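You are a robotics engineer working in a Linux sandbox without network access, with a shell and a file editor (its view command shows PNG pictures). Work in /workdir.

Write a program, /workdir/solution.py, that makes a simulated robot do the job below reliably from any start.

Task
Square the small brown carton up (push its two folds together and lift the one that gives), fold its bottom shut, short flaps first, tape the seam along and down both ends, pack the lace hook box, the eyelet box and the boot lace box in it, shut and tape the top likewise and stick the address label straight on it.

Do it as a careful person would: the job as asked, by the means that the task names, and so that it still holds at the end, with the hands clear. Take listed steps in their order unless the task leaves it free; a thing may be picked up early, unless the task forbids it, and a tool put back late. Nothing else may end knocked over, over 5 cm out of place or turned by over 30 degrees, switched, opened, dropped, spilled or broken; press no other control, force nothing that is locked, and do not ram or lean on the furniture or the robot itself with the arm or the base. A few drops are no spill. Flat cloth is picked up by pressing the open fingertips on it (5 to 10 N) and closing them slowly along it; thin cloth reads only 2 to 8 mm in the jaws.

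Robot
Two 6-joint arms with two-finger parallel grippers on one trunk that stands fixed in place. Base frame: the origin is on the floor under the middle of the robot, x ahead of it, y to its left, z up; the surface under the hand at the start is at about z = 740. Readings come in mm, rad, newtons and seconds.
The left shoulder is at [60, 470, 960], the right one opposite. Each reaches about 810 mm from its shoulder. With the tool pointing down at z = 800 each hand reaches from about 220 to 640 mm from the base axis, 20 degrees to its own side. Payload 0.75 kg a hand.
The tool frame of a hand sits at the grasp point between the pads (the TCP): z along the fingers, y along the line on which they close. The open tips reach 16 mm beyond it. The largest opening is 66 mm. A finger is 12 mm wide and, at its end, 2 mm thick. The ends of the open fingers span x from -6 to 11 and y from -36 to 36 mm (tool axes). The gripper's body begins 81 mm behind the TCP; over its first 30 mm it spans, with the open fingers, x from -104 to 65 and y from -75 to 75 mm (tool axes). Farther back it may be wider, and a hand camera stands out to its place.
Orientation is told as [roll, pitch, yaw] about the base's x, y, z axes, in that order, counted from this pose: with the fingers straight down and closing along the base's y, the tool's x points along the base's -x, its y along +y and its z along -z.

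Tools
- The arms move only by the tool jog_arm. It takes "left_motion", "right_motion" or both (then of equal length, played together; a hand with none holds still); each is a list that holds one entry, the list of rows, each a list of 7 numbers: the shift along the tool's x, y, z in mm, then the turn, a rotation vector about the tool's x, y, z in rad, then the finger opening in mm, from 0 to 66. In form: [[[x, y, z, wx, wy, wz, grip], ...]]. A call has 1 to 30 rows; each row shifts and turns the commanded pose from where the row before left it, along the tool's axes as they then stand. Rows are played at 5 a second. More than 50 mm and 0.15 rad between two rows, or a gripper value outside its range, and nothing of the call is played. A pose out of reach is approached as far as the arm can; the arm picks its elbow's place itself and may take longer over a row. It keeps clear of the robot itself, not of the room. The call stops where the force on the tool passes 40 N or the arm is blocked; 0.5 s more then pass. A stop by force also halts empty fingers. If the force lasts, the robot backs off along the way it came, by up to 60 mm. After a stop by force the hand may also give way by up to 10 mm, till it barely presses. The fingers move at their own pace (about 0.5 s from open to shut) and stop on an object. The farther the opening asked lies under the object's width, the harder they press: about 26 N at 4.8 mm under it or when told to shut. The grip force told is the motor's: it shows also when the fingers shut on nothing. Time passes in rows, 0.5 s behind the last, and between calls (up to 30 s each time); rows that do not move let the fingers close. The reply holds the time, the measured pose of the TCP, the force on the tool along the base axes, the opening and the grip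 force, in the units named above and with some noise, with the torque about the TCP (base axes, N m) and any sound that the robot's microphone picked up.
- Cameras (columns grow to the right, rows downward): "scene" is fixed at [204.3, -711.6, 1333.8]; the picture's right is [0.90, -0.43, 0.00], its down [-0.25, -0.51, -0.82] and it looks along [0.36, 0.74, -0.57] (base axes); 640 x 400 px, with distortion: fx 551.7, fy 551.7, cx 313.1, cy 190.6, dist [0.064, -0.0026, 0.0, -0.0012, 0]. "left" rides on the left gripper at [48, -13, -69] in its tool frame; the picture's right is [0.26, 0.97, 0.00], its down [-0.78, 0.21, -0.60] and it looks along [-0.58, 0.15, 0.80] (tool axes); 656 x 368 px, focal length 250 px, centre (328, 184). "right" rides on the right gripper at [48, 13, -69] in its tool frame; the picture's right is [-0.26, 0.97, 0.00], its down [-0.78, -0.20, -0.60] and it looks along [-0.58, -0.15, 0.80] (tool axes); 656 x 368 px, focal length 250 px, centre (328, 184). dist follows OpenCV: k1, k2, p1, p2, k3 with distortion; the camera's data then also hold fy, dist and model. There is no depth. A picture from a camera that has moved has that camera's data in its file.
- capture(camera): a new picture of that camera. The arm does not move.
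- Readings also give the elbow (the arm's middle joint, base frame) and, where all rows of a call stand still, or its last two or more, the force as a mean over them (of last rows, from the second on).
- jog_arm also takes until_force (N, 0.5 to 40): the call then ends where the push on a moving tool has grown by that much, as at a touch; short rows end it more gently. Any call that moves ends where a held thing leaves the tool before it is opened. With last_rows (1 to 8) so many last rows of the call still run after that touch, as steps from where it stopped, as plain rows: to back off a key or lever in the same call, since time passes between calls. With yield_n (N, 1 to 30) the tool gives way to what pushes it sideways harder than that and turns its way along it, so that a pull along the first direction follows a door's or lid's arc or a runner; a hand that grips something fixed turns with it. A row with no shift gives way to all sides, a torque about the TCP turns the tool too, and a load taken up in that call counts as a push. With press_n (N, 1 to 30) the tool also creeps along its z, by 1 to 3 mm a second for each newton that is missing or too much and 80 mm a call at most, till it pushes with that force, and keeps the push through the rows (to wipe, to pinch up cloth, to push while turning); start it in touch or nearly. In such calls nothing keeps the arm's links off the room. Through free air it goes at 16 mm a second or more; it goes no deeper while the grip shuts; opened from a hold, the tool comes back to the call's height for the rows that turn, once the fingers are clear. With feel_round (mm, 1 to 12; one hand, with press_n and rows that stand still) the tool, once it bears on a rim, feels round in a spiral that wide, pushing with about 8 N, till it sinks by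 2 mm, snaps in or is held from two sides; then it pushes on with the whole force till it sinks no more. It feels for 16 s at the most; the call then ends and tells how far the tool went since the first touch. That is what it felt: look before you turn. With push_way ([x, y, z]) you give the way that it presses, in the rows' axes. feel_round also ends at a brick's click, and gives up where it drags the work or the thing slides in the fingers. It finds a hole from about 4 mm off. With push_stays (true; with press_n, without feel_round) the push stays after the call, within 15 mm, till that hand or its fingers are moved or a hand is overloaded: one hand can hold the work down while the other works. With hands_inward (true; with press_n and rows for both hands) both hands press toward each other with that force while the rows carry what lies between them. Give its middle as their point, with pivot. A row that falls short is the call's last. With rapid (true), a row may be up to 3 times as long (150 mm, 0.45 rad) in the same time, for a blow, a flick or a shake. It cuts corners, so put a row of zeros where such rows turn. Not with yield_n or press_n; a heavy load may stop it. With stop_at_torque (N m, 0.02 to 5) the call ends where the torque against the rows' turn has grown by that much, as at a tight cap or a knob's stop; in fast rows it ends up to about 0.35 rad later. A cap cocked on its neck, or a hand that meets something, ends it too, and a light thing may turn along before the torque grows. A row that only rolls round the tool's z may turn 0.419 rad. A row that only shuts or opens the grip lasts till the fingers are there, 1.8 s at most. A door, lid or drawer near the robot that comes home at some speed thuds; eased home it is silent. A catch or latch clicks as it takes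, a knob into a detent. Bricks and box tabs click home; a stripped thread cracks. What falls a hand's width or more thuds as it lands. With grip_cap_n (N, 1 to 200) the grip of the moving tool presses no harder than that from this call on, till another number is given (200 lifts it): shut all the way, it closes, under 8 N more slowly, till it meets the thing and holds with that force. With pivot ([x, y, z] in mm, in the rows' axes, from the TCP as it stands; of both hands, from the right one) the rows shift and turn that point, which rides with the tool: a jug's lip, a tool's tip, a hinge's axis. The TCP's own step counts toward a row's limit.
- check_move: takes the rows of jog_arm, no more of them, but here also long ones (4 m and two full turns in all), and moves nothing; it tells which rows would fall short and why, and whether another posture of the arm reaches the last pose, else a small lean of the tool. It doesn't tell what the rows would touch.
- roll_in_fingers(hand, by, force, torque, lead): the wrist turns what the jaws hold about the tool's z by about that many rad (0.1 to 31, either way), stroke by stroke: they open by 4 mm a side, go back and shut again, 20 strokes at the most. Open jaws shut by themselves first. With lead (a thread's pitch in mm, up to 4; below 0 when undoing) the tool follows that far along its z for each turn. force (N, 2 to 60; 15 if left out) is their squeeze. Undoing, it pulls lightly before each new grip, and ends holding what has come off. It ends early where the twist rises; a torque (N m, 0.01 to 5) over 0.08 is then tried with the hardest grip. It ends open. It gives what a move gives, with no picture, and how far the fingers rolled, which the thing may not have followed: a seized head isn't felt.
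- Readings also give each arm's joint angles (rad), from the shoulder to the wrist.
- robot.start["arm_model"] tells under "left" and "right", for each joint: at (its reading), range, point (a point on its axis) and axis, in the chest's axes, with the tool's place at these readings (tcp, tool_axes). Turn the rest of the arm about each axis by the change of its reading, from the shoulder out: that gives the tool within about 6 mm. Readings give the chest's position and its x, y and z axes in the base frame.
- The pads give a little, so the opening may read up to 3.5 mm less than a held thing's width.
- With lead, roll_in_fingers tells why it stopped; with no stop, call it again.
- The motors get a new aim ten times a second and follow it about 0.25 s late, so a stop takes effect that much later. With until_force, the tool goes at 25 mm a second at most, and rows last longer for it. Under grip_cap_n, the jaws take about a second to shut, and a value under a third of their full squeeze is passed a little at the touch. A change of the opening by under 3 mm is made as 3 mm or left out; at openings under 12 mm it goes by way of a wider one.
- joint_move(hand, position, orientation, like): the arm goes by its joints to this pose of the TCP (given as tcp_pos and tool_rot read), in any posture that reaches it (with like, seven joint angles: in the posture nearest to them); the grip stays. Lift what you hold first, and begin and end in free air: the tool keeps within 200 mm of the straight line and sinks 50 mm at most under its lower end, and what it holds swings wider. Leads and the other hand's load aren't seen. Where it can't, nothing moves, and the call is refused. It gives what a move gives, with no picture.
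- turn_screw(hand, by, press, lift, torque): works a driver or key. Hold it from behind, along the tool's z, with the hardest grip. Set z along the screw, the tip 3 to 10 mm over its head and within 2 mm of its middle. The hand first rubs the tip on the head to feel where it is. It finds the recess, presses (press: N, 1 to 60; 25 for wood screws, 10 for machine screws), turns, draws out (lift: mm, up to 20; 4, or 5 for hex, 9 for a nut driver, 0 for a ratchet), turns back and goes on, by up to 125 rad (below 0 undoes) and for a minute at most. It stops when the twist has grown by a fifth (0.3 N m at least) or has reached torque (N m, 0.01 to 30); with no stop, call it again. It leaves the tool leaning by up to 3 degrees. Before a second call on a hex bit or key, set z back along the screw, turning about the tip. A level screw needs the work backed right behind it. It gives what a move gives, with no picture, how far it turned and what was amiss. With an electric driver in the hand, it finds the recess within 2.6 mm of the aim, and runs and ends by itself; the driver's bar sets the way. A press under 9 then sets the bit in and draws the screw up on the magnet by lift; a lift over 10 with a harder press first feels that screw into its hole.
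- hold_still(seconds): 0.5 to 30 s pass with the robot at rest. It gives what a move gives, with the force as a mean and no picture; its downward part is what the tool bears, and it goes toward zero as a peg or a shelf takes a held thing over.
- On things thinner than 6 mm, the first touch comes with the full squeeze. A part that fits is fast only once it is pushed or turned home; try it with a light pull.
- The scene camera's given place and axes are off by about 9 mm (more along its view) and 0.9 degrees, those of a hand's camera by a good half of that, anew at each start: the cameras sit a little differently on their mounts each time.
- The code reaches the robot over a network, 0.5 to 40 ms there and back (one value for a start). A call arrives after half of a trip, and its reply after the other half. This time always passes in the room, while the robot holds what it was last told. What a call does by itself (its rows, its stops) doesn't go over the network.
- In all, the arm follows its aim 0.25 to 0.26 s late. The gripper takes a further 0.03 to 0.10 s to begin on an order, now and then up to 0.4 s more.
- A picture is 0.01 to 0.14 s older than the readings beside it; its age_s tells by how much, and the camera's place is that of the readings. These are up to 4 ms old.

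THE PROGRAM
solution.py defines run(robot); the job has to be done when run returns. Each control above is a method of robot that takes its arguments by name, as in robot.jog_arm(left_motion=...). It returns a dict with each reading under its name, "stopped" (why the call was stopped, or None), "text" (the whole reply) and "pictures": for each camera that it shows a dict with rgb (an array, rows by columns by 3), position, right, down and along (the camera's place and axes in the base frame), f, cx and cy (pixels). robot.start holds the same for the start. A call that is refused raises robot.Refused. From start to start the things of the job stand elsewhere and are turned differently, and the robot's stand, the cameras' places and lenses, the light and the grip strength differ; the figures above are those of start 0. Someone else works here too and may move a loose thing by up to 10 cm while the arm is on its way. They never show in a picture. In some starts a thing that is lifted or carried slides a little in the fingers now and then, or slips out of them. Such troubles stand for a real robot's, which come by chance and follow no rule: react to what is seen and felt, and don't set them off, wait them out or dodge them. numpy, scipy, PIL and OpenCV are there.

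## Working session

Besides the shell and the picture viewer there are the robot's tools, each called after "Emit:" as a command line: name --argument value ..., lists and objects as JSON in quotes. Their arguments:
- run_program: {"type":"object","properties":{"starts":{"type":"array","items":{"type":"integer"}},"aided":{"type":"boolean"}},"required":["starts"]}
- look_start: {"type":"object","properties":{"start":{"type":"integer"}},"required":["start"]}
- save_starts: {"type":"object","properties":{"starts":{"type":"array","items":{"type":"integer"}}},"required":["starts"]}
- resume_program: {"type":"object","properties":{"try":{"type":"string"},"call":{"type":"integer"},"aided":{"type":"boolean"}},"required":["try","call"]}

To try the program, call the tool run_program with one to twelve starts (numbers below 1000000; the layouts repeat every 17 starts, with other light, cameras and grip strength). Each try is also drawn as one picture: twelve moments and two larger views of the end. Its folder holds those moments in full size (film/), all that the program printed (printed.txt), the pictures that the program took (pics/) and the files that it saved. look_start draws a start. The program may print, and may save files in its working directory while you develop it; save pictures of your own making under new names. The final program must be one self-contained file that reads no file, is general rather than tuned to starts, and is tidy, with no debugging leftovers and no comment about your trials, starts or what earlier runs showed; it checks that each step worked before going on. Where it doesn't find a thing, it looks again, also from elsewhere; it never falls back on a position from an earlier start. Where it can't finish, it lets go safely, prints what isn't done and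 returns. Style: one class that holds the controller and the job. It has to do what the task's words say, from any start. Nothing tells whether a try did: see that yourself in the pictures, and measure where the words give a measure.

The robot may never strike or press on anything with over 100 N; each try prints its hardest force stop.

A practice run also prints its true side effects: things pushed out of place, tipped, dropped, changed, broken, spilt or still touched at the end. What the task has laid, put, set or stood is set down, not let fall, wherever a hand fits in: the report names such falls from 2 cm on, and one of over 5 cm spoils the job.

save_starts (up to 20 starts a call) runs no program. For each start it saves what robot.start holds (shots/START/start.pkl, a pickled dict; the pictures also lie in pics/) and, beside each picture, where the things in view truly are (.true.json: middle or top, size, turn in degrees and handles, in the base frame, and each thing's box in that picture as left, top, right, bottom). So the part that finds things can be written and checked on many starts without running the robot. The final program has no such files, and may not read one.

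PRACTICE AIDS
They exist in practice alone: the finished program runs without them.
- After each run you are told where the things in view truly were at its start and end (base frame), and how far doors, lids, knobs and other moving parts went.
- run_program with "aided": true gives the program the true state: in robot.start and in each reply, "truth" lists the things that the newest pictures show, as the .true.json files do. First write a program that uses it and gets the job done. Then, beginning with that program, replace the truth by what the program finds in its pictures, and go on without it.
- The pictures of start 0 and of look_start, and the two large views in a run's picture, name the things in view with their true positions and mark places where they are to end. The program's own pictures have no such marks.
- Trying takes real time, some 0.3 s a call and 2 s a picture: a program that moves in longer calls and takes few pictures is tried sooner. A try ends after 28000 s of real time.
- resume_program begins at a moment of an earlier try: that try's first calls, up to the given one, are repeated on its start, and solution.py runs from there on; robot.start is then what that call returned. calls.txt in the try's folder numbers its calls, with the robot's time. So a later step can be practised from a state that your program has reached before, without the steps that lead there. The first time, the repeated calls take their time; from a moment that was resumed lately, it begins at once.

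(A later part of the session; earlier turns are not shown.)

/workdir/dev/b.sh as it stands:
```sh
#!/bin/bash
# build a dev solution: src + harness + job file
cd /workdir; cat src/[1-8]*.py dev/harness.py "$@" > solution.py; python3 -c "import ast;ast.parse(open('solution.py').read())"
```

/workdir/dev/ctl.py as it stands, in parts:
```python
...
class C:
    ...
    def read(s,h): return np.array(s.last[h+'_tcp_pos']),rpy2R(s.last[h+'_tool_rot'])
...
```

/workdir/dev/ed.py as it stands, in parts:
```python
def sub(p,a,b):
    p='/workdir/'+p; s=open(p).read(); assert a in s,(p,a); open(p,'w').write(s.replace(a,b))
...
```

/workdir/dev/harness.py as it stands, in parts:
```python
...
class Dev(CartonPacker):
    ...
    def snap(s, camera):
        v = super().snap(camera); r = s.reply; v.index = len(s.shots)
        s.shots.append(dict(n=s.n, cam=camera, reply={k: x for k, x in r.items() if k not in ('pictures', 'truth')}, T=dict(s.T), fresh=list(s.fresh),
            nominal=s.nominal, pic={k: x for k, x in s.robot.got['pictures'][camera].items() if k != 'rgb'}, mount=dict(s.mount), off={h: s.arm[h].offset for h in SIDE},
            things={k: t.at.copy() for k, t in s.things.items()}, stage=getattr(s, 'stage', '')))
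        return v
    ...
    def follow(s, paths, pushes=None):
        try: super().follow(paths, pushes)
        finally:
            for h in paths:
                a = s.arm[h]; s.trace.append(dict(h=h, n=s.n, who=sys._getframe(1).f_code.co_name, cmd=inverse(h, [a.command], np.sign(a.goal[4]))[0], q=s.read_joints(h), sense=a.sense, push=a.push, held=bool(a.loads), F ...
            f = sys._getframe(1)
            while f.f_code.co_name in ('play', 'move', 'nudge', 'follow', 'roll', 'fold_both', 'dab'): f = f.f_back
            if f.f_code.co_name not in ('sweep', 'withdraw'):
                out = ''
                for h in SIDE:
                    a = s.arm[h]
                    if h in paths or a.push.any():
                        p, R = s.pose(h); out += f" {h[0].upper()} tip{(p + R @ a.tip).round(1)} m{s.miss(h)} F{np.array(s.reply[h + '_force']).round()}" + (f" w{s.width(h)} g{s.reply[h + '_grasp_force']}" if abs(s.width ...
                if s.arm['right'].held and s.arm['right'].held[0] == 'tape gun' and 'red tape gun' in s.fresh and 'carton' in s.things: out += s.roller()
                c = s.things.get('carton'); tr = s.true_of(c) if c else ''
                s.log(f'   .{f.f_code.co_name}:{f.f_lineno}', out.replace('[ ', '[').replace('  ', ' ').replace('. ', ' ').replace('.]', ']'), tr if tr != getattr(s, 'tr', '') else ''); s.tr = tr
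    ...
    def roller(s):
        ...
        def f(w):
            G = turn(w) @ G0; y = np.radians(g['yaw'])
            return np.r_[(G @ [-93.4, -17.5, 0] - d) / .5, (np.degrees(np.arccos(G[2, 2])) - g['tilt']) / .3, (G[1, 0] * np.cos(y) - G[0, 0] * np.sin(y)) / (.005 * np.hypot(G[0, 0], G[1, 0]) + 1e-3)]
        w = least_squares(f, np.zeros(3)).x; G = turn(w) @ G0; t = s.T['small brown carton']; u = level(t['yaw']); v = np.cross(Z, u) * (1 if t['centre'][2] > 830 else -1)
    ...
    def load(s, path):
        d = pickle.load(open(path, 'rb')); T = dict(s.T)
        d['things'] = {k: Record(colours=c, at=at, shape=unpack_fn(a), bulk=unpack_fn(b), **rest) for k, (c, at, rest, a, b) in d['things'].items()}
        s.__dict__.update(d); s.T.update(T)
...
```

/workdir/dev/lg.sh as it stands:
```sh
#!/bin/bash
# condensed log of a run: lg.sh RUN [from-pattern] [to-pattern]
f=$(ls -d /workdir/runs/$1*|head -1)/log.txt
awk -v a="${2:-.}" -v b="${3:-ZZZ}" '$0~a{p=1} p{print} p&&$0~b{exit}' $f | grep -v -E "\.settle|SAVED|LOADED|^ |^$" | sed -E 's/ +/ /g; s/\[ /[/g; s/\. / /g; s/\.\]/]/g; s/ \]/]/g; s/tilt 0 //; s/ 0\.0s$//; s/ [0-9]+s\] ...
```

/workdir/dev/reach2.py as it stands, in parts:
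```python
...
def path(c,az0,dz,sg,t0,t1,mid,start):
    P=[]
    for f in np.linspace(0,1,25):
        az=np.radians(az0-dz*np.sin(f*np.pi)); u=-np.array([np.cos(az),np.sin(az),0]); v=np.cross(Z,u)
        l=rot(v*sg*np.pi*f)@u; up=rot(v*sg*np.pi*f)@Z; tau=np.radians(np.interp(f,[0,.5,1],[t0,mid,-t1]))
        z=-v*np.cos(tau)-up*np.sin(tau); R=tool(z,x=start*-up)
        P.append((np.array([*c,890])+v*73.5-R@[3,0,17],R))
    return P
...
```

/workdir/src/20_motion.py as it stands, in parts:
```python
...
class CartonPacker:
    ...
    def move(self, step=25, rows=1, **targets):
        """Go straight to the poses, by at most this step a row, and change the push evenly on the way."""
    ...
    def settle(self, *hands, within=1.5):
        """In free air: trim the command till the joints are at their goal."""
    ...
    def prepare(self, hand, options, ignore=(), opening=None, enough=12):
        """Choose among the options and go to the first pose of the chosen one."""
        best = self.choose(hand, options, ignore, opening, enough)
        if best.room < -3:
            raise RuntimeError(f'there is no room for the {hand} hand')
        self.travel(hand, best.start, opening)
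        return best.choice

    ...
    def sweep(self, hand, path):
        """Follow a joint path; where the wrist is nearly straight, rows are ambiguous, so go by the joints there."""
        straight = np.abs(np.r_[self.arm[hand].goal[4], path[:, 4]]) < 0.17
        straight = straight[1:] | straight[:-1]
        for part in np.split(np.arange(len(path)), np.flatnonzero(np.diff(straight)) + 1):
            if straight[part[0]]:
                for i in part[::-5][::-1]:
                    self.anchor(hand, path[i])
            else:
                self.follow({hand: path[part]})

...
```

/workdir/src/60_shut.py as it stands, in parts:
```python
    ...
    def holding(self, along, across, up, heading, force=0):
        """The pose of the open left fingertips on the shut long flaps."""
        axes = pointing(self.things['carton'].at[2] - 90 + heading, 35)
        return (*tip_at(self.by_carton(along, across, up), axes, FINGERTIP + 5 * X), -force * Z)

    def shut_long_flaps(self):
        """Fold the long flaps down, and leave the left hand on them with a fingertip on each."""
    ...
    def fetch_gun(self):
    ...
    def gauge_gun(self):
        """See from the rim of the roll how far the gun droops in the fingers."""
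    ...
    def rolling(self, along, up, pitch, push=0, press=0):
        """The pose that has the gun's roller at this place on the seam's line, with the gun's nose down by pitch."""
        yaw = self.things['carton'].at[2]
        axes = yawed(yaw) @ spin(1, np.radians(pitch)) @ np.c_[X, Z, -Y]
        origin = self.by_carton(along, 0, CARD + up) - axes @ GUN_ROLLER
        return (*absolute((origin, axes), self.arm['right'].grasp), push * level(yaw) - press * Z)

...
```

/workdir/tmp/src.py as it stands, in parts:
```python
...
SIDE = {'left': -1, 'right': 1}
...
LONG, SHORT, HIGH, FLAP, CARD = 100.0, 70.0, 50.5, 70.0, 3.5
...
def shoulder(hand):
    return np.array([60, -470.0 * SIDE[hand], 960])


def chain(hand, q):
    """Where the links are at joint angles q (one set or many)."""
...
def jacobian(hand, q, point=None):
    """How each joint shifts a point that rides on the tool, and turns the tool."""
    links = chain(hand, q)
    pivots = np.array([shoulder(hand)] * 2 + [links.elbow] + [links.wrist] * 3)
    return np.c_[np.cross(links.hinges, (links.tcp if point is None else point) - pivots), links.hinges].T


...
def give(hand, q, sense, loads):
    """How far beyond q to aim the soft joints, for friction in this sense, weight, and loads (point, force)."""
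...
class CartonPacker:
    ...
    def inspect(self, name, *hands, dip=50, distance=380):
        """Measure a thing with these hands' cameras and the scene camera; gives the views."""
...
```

```bash
cd /workdir; sed -n 305,325p src/10_head.py; head -22 src/20_motion.py; cat dev/e19.py dev/e21.py dev/e22.py dev/gun.py; W=260 dev/lg.sh 075 "tape1" "===== turn" | grep -A60 gauge | head -50
```

```text
            brick((-40, -63, -29), (153, 0, 27))]


class Slipped(RuntimeError):
    """What the fingers held has left them."""


class CartonPacker:
    """The controller of both arms, the cameras, and the job."""

    def __init__(self, robot):
        self.robot, self.reply, self.heard = robot, robot.start, ''
        self.random = np.random.default_rng(0)
        self.things, self.mat_colour = {}, {}
        self.nominal = {}
        self.mount = {camera: np.zeros(6) for camera in ('scene', *SIDE)}
        self.arm = {hand: Record(offset=np.zeros(6), grip=66.0, tip=FINGERTIP, held=None, loads=[],
                                 spheres=np.zeros((0, 4))) for hand in SIDE}
        for hand in SIDE:
            self.resync(hand)

    # ------------------------------------------------------------------------------------------------ readings

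def job(robot,box):
    s=C(robot,state='/workdir/runs/038_start5/a.pkl'); box.append(s)
    s.cap('scene'); regrasp(s); b=Up(s); m=b.u; B=np.c_[b.u,b.v,Z]; s.at['right']=GR.T@(ROLLER-GP)
    def at(a,z,f,fu=0,fz=0): return (*atroller(b.P(a,0,3.5+z),att(m,f)),b.u*fu-Z*fz)
    def look(t):
        s.cap('scene'); c,G=gtrue(s); n=Up(s)
        print(t,s.n,'roller',B.T@(c+G@ROLLER-n.P(0,0,3.5)),'axis',np.degrees(B.T@G[:,2])[[0,2]],'phi',round(np.degrees(np.arcsin(-G[2,0]))),'e',B.T@(s.pose('right')[0]-s.aim('right')[0]),'F',B.T@s.last['right_force'],'box',B.T@(n.c-b.c),round(s.T['front bottom flap']['now']),round(s.T['back bottom flap']['now']))
    s.move(right=at(-130,-48,80),left=(*twotips(b,58,2,-1,40,-35),-Z*15)); s.settle('right'); look('off')
    s.move(right=at(-115.5,-48,80,12),step=4); s.call('hold_still',seconds=2); look('press')
    s.move(right=at(-115.5,0,78,12),step=6); look('up'); s.save('a')
    s.play({'right':[at(-103.5-12*np.cos(t),12*np.sin(t),78-6*t,12*np.cos(t),25*np.sin(t)) for t in np.radians([20,45,70,90])]}); look('corner')
    s.move(right=at(-62,12,62,0,25),step=5); look('top'); s.save('b')
    s.move(right=at(-62,60,62),step=8); look('lift')
def job(robot,box):
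    s=C(robot,state='/workdir/runs/043_start5/a.pkl'); box.append(s)
    loadgrasp(s); s.at['right']=GR.T@(ROLLER-GP); b=Up(s); m=b.u; B=np.c_[b.u,b.v,Z]
    def at(a,z,f,fu=0,fz=0): return (*atroller(b.P(a,0,3.5+z),att(m,f)),b.u*fu-Z*fz)
    def look(t):
        s.cap('scene'); c,G=gtrue(s); n=Up(s)
        print(t,s.n,'roller',B.T@(c+G@ROLLER-n.P(0,0,3.5)),'axis',np.degrees(B.T@G[:,2])[[0,2]],'phi',round(np.degrees(np.arcsin(-G[2,0]))),'e',B.T@(s.pose('right')[0]-s.aim('right')[0]),'F',B.T@s.last['right_force'],'box',B.T@(n.c-b.c),round(s.T['front bottom flap']['now']),round(s.T['back bottom flap']['now']))
    p,R=s.aim('left'); s.move(left=(p+Z*15+b.u*10,R),step=10); s.move(left=(p+Z*20+b.u*10-b.v*70,R)); s.move(left=twotips(b,40,-70,25,40,0)); look('left up')
    s.move(left=twotips(b,0,-55,20,35,0),step=15); s.move(left=(*twotips(b,0,-55,0,35,0),-Z*10),step=6); look('side'); s.cap('left')
    s.move(right=at(20,12,55,0,20),step=8); look('top'); s.cap('left'); s.move(right=at(92,12,46,0,20),step=8); look('end'); s.cap('left'); s.save('b')
    s.move(right=at(95,12,46),least=3); s.move(right=at(122,12,42),step=6); s.move(right=at(122,-8,42),step=6); s.move(right=at(115.5,-12,42,-10),least=3); look('corner')
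    s.move(right=at(115.5,-50,42,-10),step=6); look('down'); s.cap('left'); s.save('c'); print([k for k in s.T if 'flap' not in k])
def job(robot,box):
    s=C(robot,state='/workdir/runs/044_start5/c.pkl'); box.append(s)
    loadgrasp(s); b=Up(s); m=b.u; B=np.c_[b.u,b.v,Z]
    def at(a,z,f,fu=0,fz=0): return (*atroller(b.P(a,0,3.5+z),att(m,f)),b.u*fu-Z*fz)
    def look(t):
        s.cap('scene'); c,G=gtrue(s); n=Up(s)
        print(t,s.n,'roller',B.T@(c+G@ROLLER-n.P(0,0,3.5)),'axis',np.degrees(B.T@G[:,2])[[0,2]],'phi',round(np.degrees(np.arcsin(-G[2,0]))),'e',B.T@(s.pose('right')[0]-s.aim('right')[0]),'F',B.T@s.last['right_force'],'box',B.T@(n.c-b.c),round(s.T['front bottom flap']['now']),round(s.T['back bottom flap']['now']))
    for f in (50,58,66,74): s.move(right=at(115.5,-54,f,-8),step=5); look(f)
    s.save('a'); s.move(right=at(122,-70,74),step=5); look('down'); s.move(right=at(150,-60,70),step=5); look('away'); s.move(right=at(150,40,60),step=10); look('up'); s.save('b')
def gunframe(s):
    g=s.T['red tape gun']; return np.array(g['centre'],float),rz(np.radians(g['yaw']))
TT=np.radians(55); GR=tool([np.sin(TT),0,-np.cos(TT)],y=[0,1,0]); GP=np.array([-71,-17.5,-3.])
ROLLER=np.array([141.5,-50.5,0.])
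def gunpose(c,G): return c+G@GP,G@GR
def atroller(p,G): return gunpose(np.asarray(p)-G@ROLLER,G)
def att(m,phi):
    # m: horizontal travel direction; phi: nose-down angle (deg)
    m=unit(m); f=np.radians(phi); gx=-m*np.cos(f)-Z*np.sin(f); gy=-m*np.sin(f)+Z*np.cos(f); return np.c_[gx,gy,np.cross(gx,gy)]
def gt(s): g=s.T['red tape gun']; print('    gun',g['centre'],g['yaw'],g['tilt'],g['size'],g.get('handles'))
def lookat(s,h,at,frm,x=(0,0,-1),up=0.25):
    z=unit(np.subtract(at,frm)); R=tool(z,x=x)@ry(0.63-up)
    for back in range(0,400,10):
        p=np.array(frm)-back*z-R@[48,13*SG[h],-69]; q=ik(h,p,R,s.goal[h])
        if q is not None and q[2]>0.6: break
    s.swing(**{h:(p,R)})
def pickgun(s):
    for i in range(3):
        c,G=gunframe(s); p,R=gunpose(c,G); s.swing(right=(p+[-30,0,70],R),grip=dict(right=54),near=np.array([0,0,0,0,-1,0])); s.cap('right')
        if np.linalg.norm(gunframe(s)[0]-c)<3: break
    s.move(right=(p-G[:,0]*18+Z*10,R)); s.settle('right'); s.move(right=(p,R),step=10); s.settle('right'); s.err('right'); s.cap('right'); gt(s)
    s.fingers(right=0); s.err('right'); print(s.last['right_grasp_force'])
    s.move(right=(p+Z*100,R),step=15); s.err('right'); s.cap('right','scene'); gt(s)
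from scipy.optimize import least_squares
def gtrue(s,G0=None):
    g=s.T['red tape gun']; c=np.array(g['centre'],float); d=np.array(g['handles'][0])-c; G0=s.pose('right')[1]@GR.T if G0 is None else G0
    def f(w):
        G=rot(w)@G0; y=np.radians(g['yaw'])
        return np.r_[(G@[-93.4,-17.5,0]-d)/.5,(np.degrees(np.arccos(G[2,2]))-g['tilt'])/.3,(G[1,0]*np.cos(y)-G[0,0]*np.sin(y))/(.005*np.hypot(G[0,0],G[1,0])+1e-3)]
    return c,rot(least_squares(f,np.zeros(3)).x)@G0
def regrasp(s):
    global GR,GP
    c,G=gtrue(s); p,R=s.pose('right'); old=GR; GR=G.T@R; GP=G.T@(p-c); s.inhand=(GR,GP); print('in hand',GP,np.degrees(rv(GR@old.T)))
def loadgrasp(s):
    global GR,GP
    GR,GP=s.inhand
def putgun(s,c,G):
    p,R=gunpose(c,G); q=ik('right',p+Z*170,R,np.array([0,0,0,0,-1,0])); s.swingq(right=q)
    s.move(right=(p+Z*15,R)); s.settle('right'); s.move(right=(p,R),step=5); s.fingers(right=54); s.move(right=(p-G[:,0]*18+Z*10,R),step=10); s.move(right=(p+[-30,0,110],R)); s.cap('right'); gt(s)
```

```bash
cd /workdir; sed -n 325,345p src/10_head.py; head -5 src/20_motion.py; grep -n "def pose" -A14 src/*.py | head -30; W=260 dev/lg.sh 075 "fetch_gun" "return_gun" | head -50; ls runs/075_start5 runs/075_start5/film
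```

```text
class Slipped(RuntimeError):
    """What the fingers held has left them."""

src/20_motion.py:44:    def pose(self, hand):
src/20_motion.py-45-        """Where the tool truly is."""
src/20_motion.py-46-        return forward(hand, self.joints(hand))
src/20_motion.py-47-
src/20_motion.py-48-    def aim(self, hand):
src/20_motion.py-49-        """Where the tool is meant to be."""
src/20_motion.py-50-        return forward(hand, self.arm[hand].goal)
src/20_motion.py-51-
src/20_motion.py-52-    def miss(self, hand):
src/20_motion.py-53-        """The way from where the fingertips are meant to be to where they are."""
src/20_motion.py-54-        (p, axes), (aim, aim_axes) = self.pose(hand), self.aim(hand)
src/20_motion.py-55-        return p - aim + (axes - aim_axes) @ self.arm[hand].tip
src/20_motion.py-56-
src/20_motion.py-57-    def width(self, hand):
src/20_motion.py-58-        return self.reply[hand + '_width']
--
src/60_shut.py:63:        def pose(side, opening, inside, up):
src/60_shut.py-64-            point = self.by_carton((2 - flap) * (LONG - inside + opening / 2), 20 * side, up - CARD)
src/60_shut.py-65-            return tip_at(point, pointing(carton.at[2] + 90 * side, 83))
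src/60_shut.py-66-
src/60_shut.py-67-        ways = ((side, [pose(side, *station) for station in [(12, -34, 85), *CREASING]]) for side in (1, -1))
src/60_shut.py-68-        side = self.prepare('right', ways, ['carton'], 12)
src/60_shut.py-69-        self.move(right=pose(side, *CREASING[0]))
src/60_shut.py-70-        self.settle('right')
src/60_shut.py-71-        for station in CREASING[1:]:
src/60_shut.py-72-            self.arm['right'].grip = float(station[0])
src/60_shut.py-73-            self.move(5, right=pose(side, *station))
src/60_shut.py-74-        self.fingers('right', 19)
src/60_shut.py-75-        squeeze = self.wait(15)['right_grasp_force']
src/60_shut.py-76-        self.fingers('right', 66)
[294] .fetch_gun:1327 L tip[319.8 -219.6 917.3] m[0 0.5 2.2] F[3 -6 16] R tip[390.3 -547.5 763.8] m[-1.8 0.8 0] F[-3 0 8] TRUE [369.4 -184.8 861] -147.0 tilt 90 W 87.4 {leftB: 92, frontB: 90, backB: 90, rightB: 92}
[296] .fetch_gun:1329 L tip[319.9 -219.6 917.2] m[0 0.6 2.1] F[2 -5 17] R tip[410.9 -550.9 753.7] m[1 0 -0.1] F[-5 0 8] 
[297] .fingers:465 L tip[319.9 -219.6 917.2] m[0 0.6 2.1] F[2 -4 17] R tip[410.8 -551.2 752.6] m[0.9 -0.3 -1.2] F[-4 -0 6] w21.8 g32.7 
[298] .fetch_gun:1334 L tip[319.8 -219.5 917.2] m[0 0.6 2.1] F[2 -3 16] R tip[410.4 -548.4 841.8] m[0.4 2.5 -2] F[4 0 -17] w21.7 g32.0 ROLLER[-36.6 -487.6 -69.8] turned[-1.1 -1.3 -0.4] axle[3.6 57.1] 
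[301] !! jog_arm [right hand out of reach, approached as far as the arm can: row 3 (row 3: joint 4 at its end (1 is at the shoulder); short by 36.0 mm and 0.157 rad)] [0.7 -1.1 16] [-10 -1.6 -10]
[305] align [5] [3.9] sup 0.46 [497.0, -100.0, 1063.0]
[306] .run_tape:1370 L tip[319.8 -219.4 917.2] m[-0 0.8 2.1] F[-0 -0 16] R tip[476.8 -103.7 868] m[-0 2.3 1.5] F[-16 -10 -12] w21.7 g33.1 ROLLER[134.8 6.8 -44.8] turned[-1 1.2 -0] axle[2.3 -1] 
[308] !! jog_arm [heard: rip] [0.1 0.2 16.7] [25.4 16.6 3.5]
[308] .run_tape:1373 L tip[319.9 -219.3 917.3] m[0 0.8 2.2] F[0 0 17] R tip[447.1 -123.8 861.4] m[-13.6 -6.9 -5.1] F[25 17 4] w21.7 g32.7 ROLLER[116 -4.4 -51.1] turned[0.5 1.2 0.3] axle[-4 -1.8] TRUE [353.6 -188.9 861] -144.0 tilt 90 W 87.4 {leftB: 92, frontB:
[309] .wait 50.0 21.7 32.7 TRUE [353.6 -188.9 861] -144.0 tilt 90 W 87.4 {leftB: 92, frontB: 90, backB: 90, rightB: 92}
[310] !! jog_arm [heard: rip] [0 0.7 15.7] [-12.2 -7.1 -13.4]
[310] .run_tape:1375 L tip[319.8 -219.2 917.2] m[-0 0.9 2.1] F[0 1 16] R tip[446.4 -126 911] m[-14.2 -9.1 -3.5] F[-12 -7 -13] w21.7 g33.3 ROLLER[114.7 -6.3 -1.2] turned[-1.1 1.1 0.4] axle[-2.8 -1.5] 
[311] .run_tape:1375 L tip[319.7 -219.2 917.2] m[-0.1 0.9 2.1] F[-0 1 16] R tip[456.5 -118.8 930.2] m[-1.2 0.1 -2.3] F[21 13 8] w21.7 g32.6 ROLLER[127.1 -6.7 17.6] turned[-1.2 1.2 0.4] axle[-0.6 -1] 
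[312] .run_tape:1375 L tip[319.8 -219.2 917.2] m[-0 0.9 2.1] F[0 0 16] R tip[444.4 -128.3 928] m[0.8 0 -2.5] F[16 9 6] w21.7 g32.8 ROLLER[111.5 -6.4 16.3] turned[-0.3 1.1 0.5] axle[-1.3 -0.9] 
[313] !! jog_arm [heard: rip] [-0.4 0.3 15.9] [17.7 11.4 7.2]
[313] .run_tape:1375 L tip[319.7 -219.3 917.1] m[-0.1 0.9 2] F[-0 0 16] R tip[446 -135.5 912.2] m[4.9 -5.5 -14.3] F[18 11 7] w21.9 g32.7 ROLLER[113.1 -14.1 1.5] turned[-1.1 1.1 1.7] axle[-0.6 0.1] 
[314] .run_tape:1375 L tip[302.8 -225.6 918.5] m[-17.1 -5.4 3.4] F[-6 -1 16] R tip[419.3 -161.6 897] m[3 -14.8 -29.5] F[22 15 -0] w23.3 g32.9 ROLLER[114.8 -18.1 -11.7] turned[-1.7 1.3 6.8] axle[-0 0.9] TRUE [337.5 -200.5 864] -145.0 tilt 90 W 87.4 {leftB: 92, 
[315] .run_tape:1379 L tip[295.1 -223.8 919.4] m[-16.6 -3.9 -9.7] F[13 -32 -7] R tip[410.8 -161.8 897.1] m[-5.5 -15 -29.4] F[14 10 2] w22.8 g33.0 ROLLER[116.6 -12.6 -9.2] turned[-0.7 1.8 6.6] axle[-1.7 -1] TRUE [328.5 -205.5 861] -145.0 tilt 90 W 87.4 {leftB: 
[316] .run_tape:1379 L tip[273.2 -164.1 938] m[-1.2 -0.9 3.9] F[9 -17 -3] R tip[405.7 -166.2 893.7] m[-10.6 -19.5 -32.8] F[9 5 -0] w21.7 g33.0 ROLLER[116.2 -8.6 -19.3] turned[1.7 1.9 1.3] axle[-2.9 -1.9] TRUE [308.4 -219.2 861] -146.0 tilt 90 W 87.4 {leftB: 92
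[317] .run_tape:1379 L tip[297.1 -144.8 944.2] m[-1.1 0.6 4.1] F[-2 12 -1] R tip[405.4 -166.4 893.6] m[-10.9 -19.7 -32.9] F[8 5 -1] w21.7 g33.0 ROLLER[116.1 -9.1 -20.3] turned[1.7 1.9 1] axle[-3 -1.9] TRUE [307.4 -219.2 861] -146.0 tilt 90 W 87.4 {leftB: 92, f
[318] .run_tape:1379 L tip[340 -136.2 942.2] m[1 -0.1 7.1] F[-2 6 3] R tip[404.9 -166.8 893.3] m[-11.4 -20 -33.2] F[7 4 -2] w21.7 g32.8 ROLLER[116.1 -9.1 -20.3] turned[1.7 1.9 1.1] axle[-3 -1.9] 
[319] .run_tape:1380 L tip[340.5 -133.5 917.4] m[1.5 2.6 2.3] F[0 -5 11] R tip[404.7 -166.6 893.5] m[-11.5 -19.9 -33] F[7 5 -2] w21.7 g32.4 ROLLER[115.3 -8.5 -20.3] turned[1.8 1.9 1] axle[-3 -1.9] 
[320] !! jog_arm [heard: rip, rip] [0.2 -0.5 10.5] [6.9 4 8.4]
[320] .run_tape:1381 L tip[340.3 -133.5 916.9] m[1.3 2.6 1.8] F[0 -0 10] R tip[344.1 -204.4 909.2] m[-4.1 -11.8 -17.3] F[7 4 8] w24.7 g33.0 ROLLER[97.7 -8.9 13.1] turned[-11.3 -3.1 9.1] axle[14.1 9.9] TRUE [293.6 -237.8 861] -154.0 tilt 90 W 87.4 {leftB: 92, f
[321] !! jog_arm [heard: rip, rip] [-1.2 0.6 12.6] [4.2 4.9 8.4]
[321] .run_tape:1381 L tip[340.3 -133.5 916.8] m[1.4 2.6 1.8] F[-1 1 13] R tip[275.9 -245.8 904.6] m[-12.6 -13.1 -21.9] F[4 5 8] w24.6 g32.9 ROLLER[15.4 -17.5 12.4] turned[-11.8 -3.2 9.1] axle[12.7 10] 
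[322] .run_tape:1382 L tip[340.6 -133.4 916.7] m[1.7 2.7 1.6] F[-1 2 11] R tip[282.2 -232.7 923.3] m[-3.8 1.6 -3.2] F[3 -3 -6] w21.9 g33.0 ROLLER[1.8 -7.9 11.6] turned[-2.4 -2.4 1.1] axle[8.3 3.1] 
[323] .run_tape:1382 L tip[340.8 -133.3 916.9] m[1.9 2.7 1.8] F[-1 0 12] R tip[262.3 -247.9 928.3] m[-1.2 1.5 1.8] F[5 3 2] w21.7 g33.0 ROLLER[-25.2 -13.3 14.8] turned[-2.1 -2.3 0.4] axle[7.7 3] 
[324] !! jog_arm [heard: snap, rip] [-1.3 -0.5 12.4] [4.2 -0.3 8.4]
[324] .run_tape:1382 L tip[340.8 -133.3 916.9] m[1.9 2.8 1.8] F[-1 -0 12] R tip[271.1 -241.8 921.8] m[7.5 7.6 15.3] F[4 -0 8] w21.7 g33.6 ROLLER[-10.9 -11.2 11.5] turned[-0.9 -2.4 1.6] axle[7.4 3] 
[325] .run_tape:1382 L tip[340.8 -133.3 916.8] m[1.9 2.8 1.7] F[-2 0 12] R tip[283.3 -235.6 922.9] m[14.3 10.2 20.4] F[-5 -4 1] w21.7 g32.3 ROLLER[0.7 -11.8 11.3] turned[-1.4 -2.5 0.9] axle[8 4] 
[326] !! jog_arm [heard: rip] [-0.5 0.4 11.7] [2.6 -4.4 10.9]
[326] .run_tape:1382 L tip[340.9 -133.3 916.8] m[2 2.8 1.7] F[-0 0 12] R tip[292.3 -227 904.6] m[23.4 18.8 40.1] F[3 -4 11] w23.0 g33.3 ROLLER[27.4 -6.8 12.7] turned[-0.7 -3.3 7.3] axle[7.5 5] 
[327] .run_tape:1387 L tip[340.9 -133.3 916.8] m[2 2.8 1.7] F[-1 -1 13] R tip[272.4 -235.7 894.5] m[19.7 21 34] F[-8 -6 6] w25.6 g32.9 ROLLER[26.3 -25.8 14.5] turned[-13.6 -8.8 10.6] axle[13.1 17.6] 
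[328] .run_tape:1387 L tip[340.8 -133.3 916.8] m[1.9 2.7 1.7] F[-2 1 13] R tip[250.9 -255.9 959.3] m[-1.8 0.8 -0.2] F[-5 1 -12] w21.7 g28.2 ROLLER[-40.4 -41.6 45.7] turned[-3.8 -8.3 -0.9] axle[6.7 8.9] TRUE [294.6 -237.8 861] -154.0 tilt 90 W 87.4 {leftB: 92, 
[329] .run_tape:1388 L tip[341.7 -134 932.8] m[2.7 2 5.7] F[2 -8 -5] ROLLER[-39.3 -41.6 47] turned[-3.9 -8.4 -0.4] axle[6.5 8.9] 
[331] !! jog_arm [heard: snap] [1.8 -2 -5.4] [0.3 1.3 2.4]
[334] .return_gun:1399 R tip[603 -614.2 785.5] m[-0.2 -1.2 1.5] F[-3 1 7] w21.7 g28.4 ROLLER[113.4 -482.9 -107.3] turned[-3.9 -3 -1.7] axle[-0.3 57.1] 
runs/075_start5:
calls.txt
film
film.png
log.txt
pics
printed.txt
shots.pkl
solution.py
trace.pkl

runs/075_start5/film:
00_574s.png
01_579s.png
02_613s.png
03_646s.png
04_683s.png
05_718s.png
06_757s.png
07_772s.png
08_808s.png
09_860s.png
10_882s.png
11_917s.png
```

```bash
cd /workdir; W=250 dev/lg.sh 074 "fetch_gun" "EXC" | cut -c1-12,60-250 | tail -12; for r in 042 043 044 045; do echo == $r; cat runs/${r}_start5/printed.txt | cut -c1-220 | head -14; done
```

```text
[292] .finge] F[-5 8 14] R tip[410.1 -551.4 752.3] m[0 -0.3 -1.5] F[-5 -0 5] w21.8 g33.0 
[293] .fetch1.5] F[-5 9 13] R tip[410.2 -549.9 842.8] m[0.1 1.3 -1] F[8 -2 -17] w21.7 g32.8 
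[298] align 
[299] .run_t.4] F[5 -7 18] R tip[479.9 -108.3 868.3] m[-0.6 1.7 1.8] F[-21 -11 -14] w21.7 g33.1 TRUE [378.7 -197.7 861] -147.0 tilt 90 W 87.7 {leftB: 92, frontB: 90, backB: 90, rightB: 92, backT: 11}
[303] .run_t.3] F[2 -4 18] R tip[449.1 -130.3 860.2] m[-15 -9.6 -6.3] F[26 15 4] w22.6 g33.2 
[304] .wait ilt 90 W 87.8 {leftB: 92, frontB: 90, backB: 90, rightB: 92, backT: 11}
[305] .run_t] F[1 -3 17] R tip[445.7 -129.9 909.5] m[-18.5 -9.3 -5] F[-14 -8 -16] w22.5 g33.1 TRUE [377.9 -198.5 862] -147.0 tilt 90 W 87.9 {leftB: 92, frontB: 90, backB: 90, rightB: 92, backT: 11}
[306] .run_t.4] F[2 -2 18] R tip[460 -122.1 929.5] m[-1.2 0.4 -3] F[20 11 7] w21.7 g32.9 TRUE [378.9 -197.5 861] -147.0 tilt 90 W 87.9 {leftB: 92, frontB: 90, backB: 90, rightB: 92, backT: 11}
[307] .run_t.4] F[1 0 18] R tip[445.7 -132.1 927.5] m[-1.3 -0.2 -3] F[16 9 4] w21.7 g33.0 
[308] .run_t.2] F[1 -1 18] R tip[441.4 -136.9 923.3] m[-3 -3.4 -3.2] F[8 6 16] w21.8 g32.7 TRUE [378.9 -198.5 861] -147.0 tilt 90 W 87.9 {leftB: 96, frontB: 91, backB: 90, rightB: 93, backT: 12}
[309] .run_t 2] F[2 -12 17] R tip[416 -154.7 917.3] m[-3.3 -4.7 -9.2] F[12 8 13] w22.7 g33.2 TRUE [378 -196.5 861] -147.0 tilt 90 W 88.0 {leftB: 98, frontB: 91, backB: 90, rightB: 93, backT: 10}
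[309] EXC Tr
== 042
in hand [-70.  -17.6  -3. ] [ 1.3 -5.3  0.1]
off 188 roller [-130.1   -0.1  -46.7] axis [-0.2 -0.1] phi 80 e [0.7 0.7 1.1] F [-3.4  1.  -8.8] box [0. 0. 0.] 90 90
  !! 189 ['heard: rip']
press 191 roller [-117.     1.6  -50.4] axis [2.7 0. ] phi 80 e [ 4.9 -0.6 -2.7] F [-25.4   1.    0. ] box [ 7.9 -2.5  0. ] 90 90
  !! 192 ['heard: rip, rip']
up 193 roller [-114.     0.9   -0.3] axis [0.4 0.1] phi 78 e [ 7.8 -2.6 -0.2] F [-5.4  0.3 -9.3] box [ 7.9 -2.5  0. ] 90 90
SAVED a call 193
  !! 194 ['heard: rip']
corner 195 roller [-115.7   13.4  -20.6] axis [0.4 1. ] phi 68 e [ -3.2   5.7 -31.5] F [-21.6  -0.7   1.4] box [ 7.9 -2.5  1. ] 90 90
top 197 roller [-111.7   16.1  -10.1] axis [-2.1  3. ] phi 58 e [ -2.    6.4 -23.1] F [-27.2  -1.    1.4] box [33.4 -0.4  4. ] 90 90
SAVED b call 197
lift 199 roller [-100.4    3.2   51.6] axis [ 0.5 -0.1] phi 63 e [-0.6  2.2 -5.5] F [ -0.3   0.7 -11.3] box [38.4  1.4  0. ] 90 90
== 043
over 196 roller [-97.9  -1.4  21.3] axis [-0.5 -0.1] phi 69 e [ 1.9 -1.9  4.7] F [-16.8   0.4   4.2] box [0. 0. 0.] 90 90
  !! 198 ['heard: rip']
top 199 roller [-70.    0.4  11.5] axis [ 1.5 -1. ] phi 59 e [ 3.4  0.1 -4.6] F [-14.9  -1.9   9.2] box [0. 0. 0.] 90 90
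SAVED a call 199
left up 201 roller [-72.7  -1.2  14.1] axis [ 2.6 -1.9] phi 57 e [ 4.4 -0.1 -3. ] F [-12.5  -0.9   8.9] box [0. 0. 0.] 90 90
  !! 202 ['stopped in row 3 (left hand): the force on the tool passed its limit at 40 N (the readings are from after the stop); the commanded pose is now the measured one']
ERR STOPPED stopped in row 3 (left hand): the force on the tool passed its limit at 40 N (the readings are from after the stop); the commanded pose is now the measured one
== 044
left up 203 roller [-68.7   0.1  10.7] axis [ 1.8 -1. ] phi 58 e [ 5.9  0.9 -5.5] F [-9.7 -0.5 10.2] box [-0.2  1.4  0. ] 90 90
side 206 roller [-68.2   0.9  10.7] axis [ 1.8 -1. ] phi 58 e [ 6.2  1.  -5.7] F [-7.9 -0.8  8.9] box [-0.8  0.6  0. ] 90 90
  !! 208 ['heard: rip, rip, rip']
top 209 roller [15.9  5.1 10.8] axis [ 2.4 -1. ] phi 51 e [ 8.2  2.3 -7.5] F [-7.8 -2.3  7.2] box [-0.8  0.6  0. ] 90 90
  !! 211 ['heard: rip, rip']
end 212 roller [92.3  7.2  9.9] axis [ 2.1 -0. ] phi 42 e [10.6 -0.1 -9.8] F [-5.4 -0.4  9.7] box [-0.2  1.4  0. ] 90 90
SAVED b call 213
corner 218 roller [116.2   6.3 -10.1] axis [-0.7  3. ] phi 42 e [ 0.  -4.5  2.4] F [ 2.2 -6.3 -0.6] box [-0.8  0.6  0. ] 90 90
  !! 219 ['heard: rip']
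down 220 roller [117.6   3.4 -48.8] axis [-1.8  3. ] phi 43 e [-2.  -4.   2.6] F [2.3 2.7 2.7] box [-2.9  1.2  0. ] 90 90
SAVED c call 221
['small brown carton', 'lace hook box', 'inside', 'eyelet box', 'boot lace box', 'address label', 'back wall', 'left wall', 'right wall', 'red tape gun', 'goods board', 'label feeder', 'carton leaflet', 'orange t-shirt']
== 045
  !! 222 ['heard: snap']
50 223 roller [119.4   1.8 -50.7] axis [-1.   0.9] phi 51 e [ 0.7 -2.5  5.7] F [14.2 -1.7 -8.1] box [0. 0. 0.] 90 90
58 225 roller [121.8   1.9 -50.2] axis [-1.7  1. ] phi 60 e [ 1.  -1.6  6.7] F [ 11.6   1.  -10.8] box [-0.8  0.6  0. ] 90 90
66 227 roller [125.8   3.5 -47.6] axis [-0.6  0.8] phi 68 e [ 0.8 -1.5  8.7] F [ 10.5  -1.2 -10. ] box [-3.5  0.4  0. ] 90 90
74 229 roller [128.2   4.2 -44.1] axis [-1.2  0.9] phi 76 e [ 1.7 -1.  12. ] F [14.5  0.1 -5.1] box [-6.3 -0.1  0. ] 90 90
SAVED a call 229
down 231 roller [144.3  -2.2 -56.9] axis [1.6 0.1] phi 77 e [ 7.6 -4.8 15.1] F [ 4.   1.6 15. ] box [-6.3 -0.1  0. ] 90 90
away 233 roller [170.2   0.  -58.6] axis [-1.7 -0.1] phi 73 e [ 4.3 -2.4  5.1] F [-9.  -1.5  0.4] box [-6.3 -0.1  0. ] 90 90
up 235 roller [175.2  -1.1  38.5] axis [-1.2  0. ] phi 63 e [ 9.8 -3.8  2.9] F [-3.5 -3.  -9.9] box [-6.3 -0.1  0. ] 90 90
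SAVED b call 235
```

```bash
cd /workdir; cat > dev/fr.py <<'EOF'
exec(open('/workdir/dev/off.py').read().split('def load_run')[0]) if 0 else None
import pickle,glob,sys,numpy as np
src=''.join(open(f).read() for f in sorted(glob.glob('/workdir/src/[1-8]*.py'))); exec(src)
np.set_printoptions(precision=1,suppress=True,linewidth=200)
D=[]
for f in sorted(glob.glob('/workdir/runs/%s/trace.pkl'%sys.argv[1])):
    for t in pickle.load(open(f,'rb')):
        if t['who']=='sweep' and not t['adrift'] and not t['held'] and np.isfinite(t['cmd']).all() and len(t['last'])==2: D.append(t)
print(len(D))
def weight(hand,q):
    links=chain(hand,q)
    tq=lambda p,f: jacobian(hand,q,p)[:3].T@f/1000
    w=tq(links.wrist+links.axes@[-15,0,90],9*Z); w[:3]+=tq((links.elbow+links.wrist)/2,9*Z)[:3]; w[:2]+=tq((links.elbow+shoulder(hand))/2,8*Z)[:2]; return w
for h in SIDE:
  E=[t for t in D if t['h']==h]
  e=np.array([t['cmd']-t['q'] for t in E])*1000; S=np.array([t['sense'] for t in E]); Wt=np.array([weight(h,t['q']) for t in E]); V=np.array([t['last'][0] for t in E])
  model=np.array([give(h,t['q'],t['sense'],[(np.zeros(3),np.zeros(3))]) for t in E])*1000
  print(h,len(E))
  for j in range(6):
    ok=(np.abs(S[:,j])>0.99)&(np.abs(e[:,j])<60)
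    A=np.c_[S[:,j],S[:,j]*np.abs(Wt[:,j]),Wt[:,j],S[:,j]*np.abs(V[:,j])*10,np.ones(len(E))][ok]; c=np.linalg.lstsq(A,e[ok,j],rcond=None)[0]
    print(j,ok.sum(),'coef s,s|w|,w,s|v|,1',c.round(2),'res',np.std(A@c-e[ok,j]).round(1),'now',np.sqrt(np.mean((model[ok,j]-e[ok,j])**2)).round(1),'|w|',np.abs(Wt[:,j]).mean().round(1))
EOF
python3 dev/fr.py '0[67]*'; nproc
```

```text
99
left 30
0 29 coef s,s|w|,w,s|v|,1 [ 3.7  0.   0.  -2.4  1.2] res 3.8 now 4.2 |w| 0.0
1 30 coef s,s|w|,w,s|v|,1 [ 1.4  1.2  4.5 21.7  6.5] res 3.6 now 5.3 |w| 5.8
2 30 coef s,s|w|,w,s|v|,1 [ 28.8  -6.5  -1.8  18.2 -15.1] res 4.1 now 5.7 |w| 4.4
3 28 coef s,s|w|,w,s|v|,1 [ 1.9  0.9 -0.5  9.2  1.9] res 4.5 now 5.4 |w| 0.1
4 29 coef s,s|w|,w,s|v|,1 [-1.3 10.2  1.1  3.3 -1.1] res 3.8 now 4.4 |w| 0.5
5 30 coef s,s|w|,w,s|v|,1 [  2.3 101.7 850.3  -0.3  10.7] res 4.5 now 5.1 |w| 0.0
right 69
0 69 coef s,s|w|,w,s|v|,1 [ 1.6 -0.   0.   4.  -0.4] res 4.4 now 4.5 |w| 0.0
1 68 coef s,s|w|,w,s|v|,1 [9.  1.  3.9 3.1 1.5] res 4.0 now 6.2 |w| 4.6
2 69 coef s,s|w|,w,s|v|,1 [-0.9  2.4  3.6 -8.2 12.4] res 9.3 now 10.3 |w| 4.1
3 65 coef s,s|w|,w,s|v|,1 [-1.2 11.9  7.7  2.4 -1.3] res 6.0 now 7.2 |w| 0.1
4 69 coef s,s|w|,w,s|v|,1 [ 3.2 -6.7  5.3  6.2 -1.7] res 6.1 now 6.9 |w| 0.4
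5 67 coef s,s|w|,w,s|v|,1 [   4.3 -788.6  831.4    1.1   -1.5] res 5.8 now 7.2 |w| 0.0
2
```

```bash
cd /workdir; cat > dev/fr2.py <<'EOF'
import pickle,glob,sys,numpy as np
np.set_printoptions(precision=0,suppress=True,linewidth=200)
rows=[]
for f in sorted(glob.glob('/workdir/runs/%s/trace.pkl'%sys.argv[1])):
    T=pickle.load(open(f,'rb')); last={}
    for t in T:
        p=last.get(t['h']); last[t['h']]=t
        if t['who']=='settle' and p is not None and not t['adrift']:
            rows.append(np.c_[(t['cmd']-p['cmd'])*1000,(t['q']-p['q'])*1000,(p['cmd']-p['q'])*1000,(t['cmd']-t['q'])*1000,p['sense']])
R=np.array(rows); print(R.shape)
for j in range(5):
    r=R[:,j]; r=r[np.abs(r[:,0])>1.5]; r=r[np.argsort(r[:,0])]
    print('joint',j); print(' dcmd',r[:,0]); print(' dq  ',r[:,1]); print(' e0  ',r[:,2]); print(' e1  ',r[:,3])
EOF
python3 dev/fr2.py '07[3-5]*'
```

```text
(50, 6, 5)
joint 0
 dcmd [-7. -7. -7. -7. -7. -7. -6. -6. -6. -6. -5. -5. -5. -4. -3. -3. -3. -3. -2. -2. -2.  2.  5.  6.  7.  9.  9.  9. 10. 11.]
 dq   [  3.  -4.  -3.   2.  -3.  -6.  -1.  -1. -12.   0.   0.  -0.  -0.  -7.  -3.  -5.  -3.  -3.  -2.  -2.   0.   2.   0.   3.   3.   7.   7.   7.  12.  14.]
 e0   [ 3. -0.  0.  2.  0.  5.  1.  1.  2.  2.  3.  4.  4. -4. -3. -5. -2. -5. -1. -1. -6.  6. -3. -1. -2.  2.  2.  2.  4.  7.]
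 e1   [-8. -4. -4. -7. -4.  4. -5. -4.  7. -5. -2. -1. -1. -1. -3. -2. -1. -4. -1. -1. -8.  6.  3.  3.  1.  3.  4.  4.  2.  5.]
joint 1
 dcmd [-45. -40. -36. -35. -32. -32. -31. -31. -30. -30. -30. -27. -26. -24. -22. -17. -17. -12. -12. -12. -12. -11. -11. -11. -10.  -9.  -9.  -5.  -5.  -4.  -4.   2.   2.   4.   4.   6.  10.  11.  27.
  37.]
 dq   [ -0.  -1.   1.  -1.   0.   0.  -0.   1.  -0.   0.  -5.   0.  -1.   0. -26.  -7.  -9. -11.  -4.  -4.  -1.  -5. -26.  -1.  -1.  -8.  -2.  -6.  -3.  -6.  -1.   6.   8.  11.   6.   8.  22.   3.  -1.
  -0.]
 e0   [-23. -17. -16. -11.  -9.  -9.  -7.  -7. -12.  -7.  -9.  -4. -10.  -1. -68. -53. -55. -37. -41. -41. -39. -41. -33. -38. -32. -47. -25. -50. -51. -40. -41.   5.  -5. -12. -20.  -4.  -4. -12. -38.
 -64.]
 e1   [-68. -55. -53. -45. -41. -41. -38. -39. -41. -37. -33. -32. -35. -25. -64. -63. -63. -38. -49. -49. -50. -47. -18. -48. -41. -48. -31. -49. -53. -38. -43.   1. -10. -19. -21.  -6. -16.  -4. -10.
 -27.]
joint 2
 dcmd [-20. -18. -18. -17. -17. -16. -16. -15. -14. -14. -14. -13.  -7.  -7.  -6.  -5.  -5.  -4.  -4.  -4.   2.   2.   2.   3.   5.   5.   5.   6.   7.   8.   9.  10.  12.  12.  12.  14.  14.  15.  17.
  19.  20.  26.]
 dq   [ -6.  -8.  -9.  -3.  -2. -15.  -9.  -0.  -0. -36.   1.  -0. -12. -11. -11.  -4.  -7.  -8.  -7. -13.   5.   7.  11.   7.  11.  11.   5.  18.   9.  10.   7.   2.  -1.  -1.  -1.  -2.   2.  26.   4.
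   6.  22.   4.]
 e0   [ -3.  16.  -4.  -5.  -5.  -4.  12.  -1.   1. -36.   9.   2. -16. -16. -13. -11. -18. -14. -10. -23.   5.   5.  25.  -0.   1.   1.  -2.  10.   7.  11.  14.   5. -13. -13. -16.  -5. -11.   8.  -8.
  -6.  27. -14.]
 e1   [-16.   6. -12. -18. -19.  -5.   5. -16. -13. -14.  -6. -11. -11. -12.  -8. -13. -16. -10.  -7. -13.   2.  -1.  16.  -4.  -5.  -5.  -1.  -3.   6.   9.  16.  13.   1.   1.  -2.  11.   1.  -4.   5.
   7.  25.   8.]
joint 3
 dcmd [-14. -14. -12. -12. -11. -10. -10. -10.  -9.  -9.  -9.  -8.  -7.  -6.  -5.  -5.  -2.  -2.  -2.   2.   5.   6.   7.   7.   7.   8.   9.  10.  10.  10.  10.  11.  11.  14.  14.  21.]
 dq   [  0. -30. -17. -18.  -7.   3. -22.  -3.  -9.  -4.  -5.  -6.   1.  -4. -11. -11.  -5. -13.  -9.   0.  17.   1.  14.   1.   1.   5.   2.   7.  -1.  -1.  -1.  14.   6.  -1.  16.  30.]
 e0   [ -1.  -5.   2.   3.  -1.   0. -18.   1.   1.  12.   0.   0.   3.   3. -12. -12. -10.  -9. -10.  10.  10.  -3.  11.   5.   5.   0.  -3.  -0.  -6.  -6.  -0.  10.  -3.  -6.   2.  11.]
 e1   [-16.  11.   6.   9.  -4. -13.  -6.  -6.   0.   7.  -4.  -1.  -6.   1.  -6.  -6.  -8.   2.  -3.  13.  -1.   2.   3.  12.  11.   3.   3.   3.   5.   5.  11.   6.   1.  10.   0.   2.]
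joint 4
 dcmd [-15. -13. -10.  -9.  -9.  -8.  -8.  -8.  -7.  -7.  -6.  -6.  -5.  -4.  -3.  -3.  -3.  -3.  -3.   3.   3.   4.   4.   5.   7.   8.   8.   8.   9.   9.   9.   9.   9.   9.  11.  11.  12.  13.  13.
  13.  14.  14.  15.]
 dq   [ -4.  -8.  -9.  -0.  -2.  -7. -13. -13. -18.  -1.  -0. -12.  -9.  -4. -13.  -9.  -2. -10.  -5.   3.   4.  22.  12.  12.  -2.  19.  -1.   0.   3.   6.   9.   7.   7.   5.   7.  10.   5.   7.  12.
  10.  13.   7.   5.]
 e0   [  0.  -1.  -4.   1.   1. -16.  -1.  -1. -15.  -5.   1. -10.  -8. -10. -10. -15.  -6. -17.  -8.   9.   2.   3.   7.  12.  -5.  12.  -4.  -6.  -3.  -2.  -4.  -3.  -3.  -4.  -9.   0.   1.  -9.   4.
   4.  -0.  -5.  -8.]
 e1   [-10.  -5.  -5.  -8.  -6. -17.   4.   4.  -5. -11.  -6.  -4.  -4. -10.  -0.  -9.  -7.  -9.  -6.   9.   1. -15.  -1.   5.   5.   0.   6.   2.   3.   1.  -4.  -1.  -1.   1.  -5.   1.   8.  -4.   5.
   6.   1.   3.   2.]
```

```bash
cd /workdir; sed -n 296,306p runs/075_start5/calls.txt | cut -c1-200; python3 - <<'EOF'
import pickle,numpy as np
np.set_printoptions(precision=0,suppress=True,linewidth=200)
for t in pickle.load(open('/workdir/runs/075_start5/trace.pkl','rb')):
    if 297<=t['n']<=306 and t['h']=='right': print(t['n'],t['who'],t['rows'],np.degrees(t['cmd']),np.degrees(t['q']),t['adrift'])
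s=pickle.load(open('/workdir/shots/5/start.pkl','rb')); print([ (j['range'],j['at']) for j in s['arm_model']['right']['joints']] if 'joints' in s['arm_model']['right'] else s['arm_model']['right'])
EOF
grep -h "out of reach" runs/0[67]*/log.txt | cut -c1-220
```

```text
296 621.8 s jog_arm
297 623.3 s jog_arm
298 625.4 s jog_arm
299 633.0 s jog_arm
300 634.2 s jog_arm
301 635.2 s joint_move
302 636.5 s joint_move
303 642.6 s jog_arm
304 642.6 s capture
305 644.0 s jog_arm
306 644.7 s jog_arm
297 fingers 4 [-16.  33. 152. -11. -61.   1.] [-17.  33. 152. -11. -61.   0.] False
298 play 8 [-16.   3. 155. -16. -37.   7.] [-16.   5. 156. -16. -37.   6.] False
299 sweep 26 [ 24. -34. 127. 114. -12. -85.] [ 23. -34. 128. 119. -13. -89.] False
301 sweep 18 [  25.  -28.  119.  170.   -6. -133.] [  25.  -28.  119.  169.   -6. -131.] True
304 sweep 25 [32. 29. 39. 28. 94. 90.] [32. 30. 40. 28. 94. 90.] False
306 play 4 [31. 36. 35. 30. 97. 92.] [31. 37. 36. 29. 96. 92.] False
{'at': [0.71524, 0.15865, 0.0, 1.44112, 0.00052, 1.55282, 0.70965], 'range': [[-3.05433, 3.05433], [-1.81514, 1.22173], [0.0, 0.0], [0.03491, 3.10669], [-3.05433, 3.05433], [-1.8326, 2.19911], [-3.05433, 3.05433]], 'point': [[60.0, -470.0, -48.0], [60.0, -470.0, 0.0], [60.0, -470.0, 0.0], [140.2, -400.4, 286.8], [291.1, -269.3, 281.0], [366.6, -203.7, 278.1], [365.7, -204.4, 173.4]], 'axis': [[0.0, 0.0, 1.0], [-0.6557, 0.755, 0.0], [0.0, 0.0, 0.0], [-0.6557, 0.755, 0.0], [0.7547, 0.6555, -0.029], [-0.6557, 0.755, 0.0005], [-0.0087, -0.0069, -0.9999]], 'slides': [False, False, False, False, False, False, False], 'tcp': [364.9, -205.1, 78.4], 'tool_axes': [[-1.0, -0.0047, 0.008], [-0.0048, 1.0, -0.0069], [-0.0079, -0.0069, -0.9999]]}
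[52 134s]   !! jog_arm ["right hand out of reach, approached as far as the arm can: row 25 (row 25: the arm would meet the robot's body; short by 10.0 mm and 0.0 rad)"] [ 2.  -0.1 -0.1] [1.7 7.3 3.8]
    raise RuntimeError(f"the move was stopped ({reply['stopped'] or 'out of reach'})")
RuntimeError: the move was stopped (out of reach)
[65 179s]   !! jog_arm ["right hand out of reach, approached as far as the arm can: row 22 (row 22: the arm can't take that pose from this posture; short by 25.0 mm and 0.122 rad)"] [ 1.1 -0.8 -0.3] [8.1 1.7 3.1]
    raise RuntimeError(f"the move was stopped ({reply['stopped'] or 'out of reach'})")
RuntimeError: the move was stopped (out of reach)
    raise RuntimeError(f"the move was stopped ({reply['stopped'] or 'out of reach'})")
    raise RuntimeError(f"the move was stopped ({reply['stopped'] or 'out of reach'})")
[301 632s]   !! jog_arm ['right hand out of reach, approached as far as the arm can: row 2 (row 2: joint 4 at its end (1 is at the shoulder); short by 6.0 mm and 0.035 rad)'] [-1.4  2.6  6.4] [ -6.7  -4.  -11.5]
[301 634s]   !! jog_arm ['right hand out of reach, approached as far as the arm can: row 3 (row 3: joint 4 at its end (1 is at the shoulder); short by 36.0 mm and 0.157 rad)'] [ 0.7 -1.1 16. ] [-10.   -1.6 -10. ]
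```

```bash
cd /workdir; cat dev/ed.py; python3 - <<'EOF'
exec(open('/workdir/dev/ed.py').read())
sub('src/20_motion.py',"straight = np.abs(np.r_[self.arm[hand].goal[4], path[:, 4]]) < 0.17","straight = np.abs(np.r_[self.arm[hand].goal[4], path[:, 4]] - self.arm[hand].offset[4]) < 0.25")
sub('dev/harness.py',"np.arccos(G[2, 2])","np.arccos(np.clip(G[2, 2], -1, 1))")
sub('dev/harness.py',"and 'red tape gun' in s.fresh and","and 'red tape gun' in s.fresh and type(s) is Dev and")
EOF
cat > dev/j4.py <<'EOF'
exec_steps = None
def gun1(s):
    s.fetch_gun(); wall = LONG + CARD + 12
    way = [s.rolling(*station)[:2] for station in ((145, -5, 74), (130, -48, 80), (112, 18, 74), (62, 12, 62), (-122, 12, 42), (-wall, -54, 50))]
    s.prepare('right', [(None, way)], ['carton', 'left']); s.gauge_gun()
def long1(s):
    s.inspect('tape gun', 'right', dip=70, distance=330); s.shut_long_flaps()
def exp(s):
    wall = LONG + CARD + 12
    def roll(*stations, step=6):
        for station in stations: s.move(step, 3, right=s.rolling(*station)); s.snap('scene')
    s.move(5, 4, left=s.holding(-58, -2, 0, -35, 20))
    s.move(12, right=s.rolling(130, -52, 80)); s.settle('right'); s.snap('scene')
    for a in (124, 120, 116, 112, 108, 104, 100):
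        roll((a, -52, 80), step=3); roll((a, -42, 80), step=3)
        if 'rip' in s.heard: break
        roll((a, -52, 80), step=3)
    roll((a, -20, 79), (a, 0, 78))
def steps(s):
    return [('shift1', None), ('long1', lambda: long1(s)), ('gun1', lambda: gun1(s)), ('exp', lambda: exp(s))]
EOF
echo none > tmp/stop; dev/b.sh dev/j3.py dev/j4.py
```

```text
def sub(p,a,b):
    p='/workdir/'+p; s=open(p).read(); assert a in s,(p,a); open(p,'w').write(s.replace(a,b))
def cut(p,a,b,new):
    p='/workdir/'+p; s=open(p).read(); i=s.index(a); j=s.index(b,i) if b else len(s); open(p,'w').write(s[:i]+new+s[j:])
```

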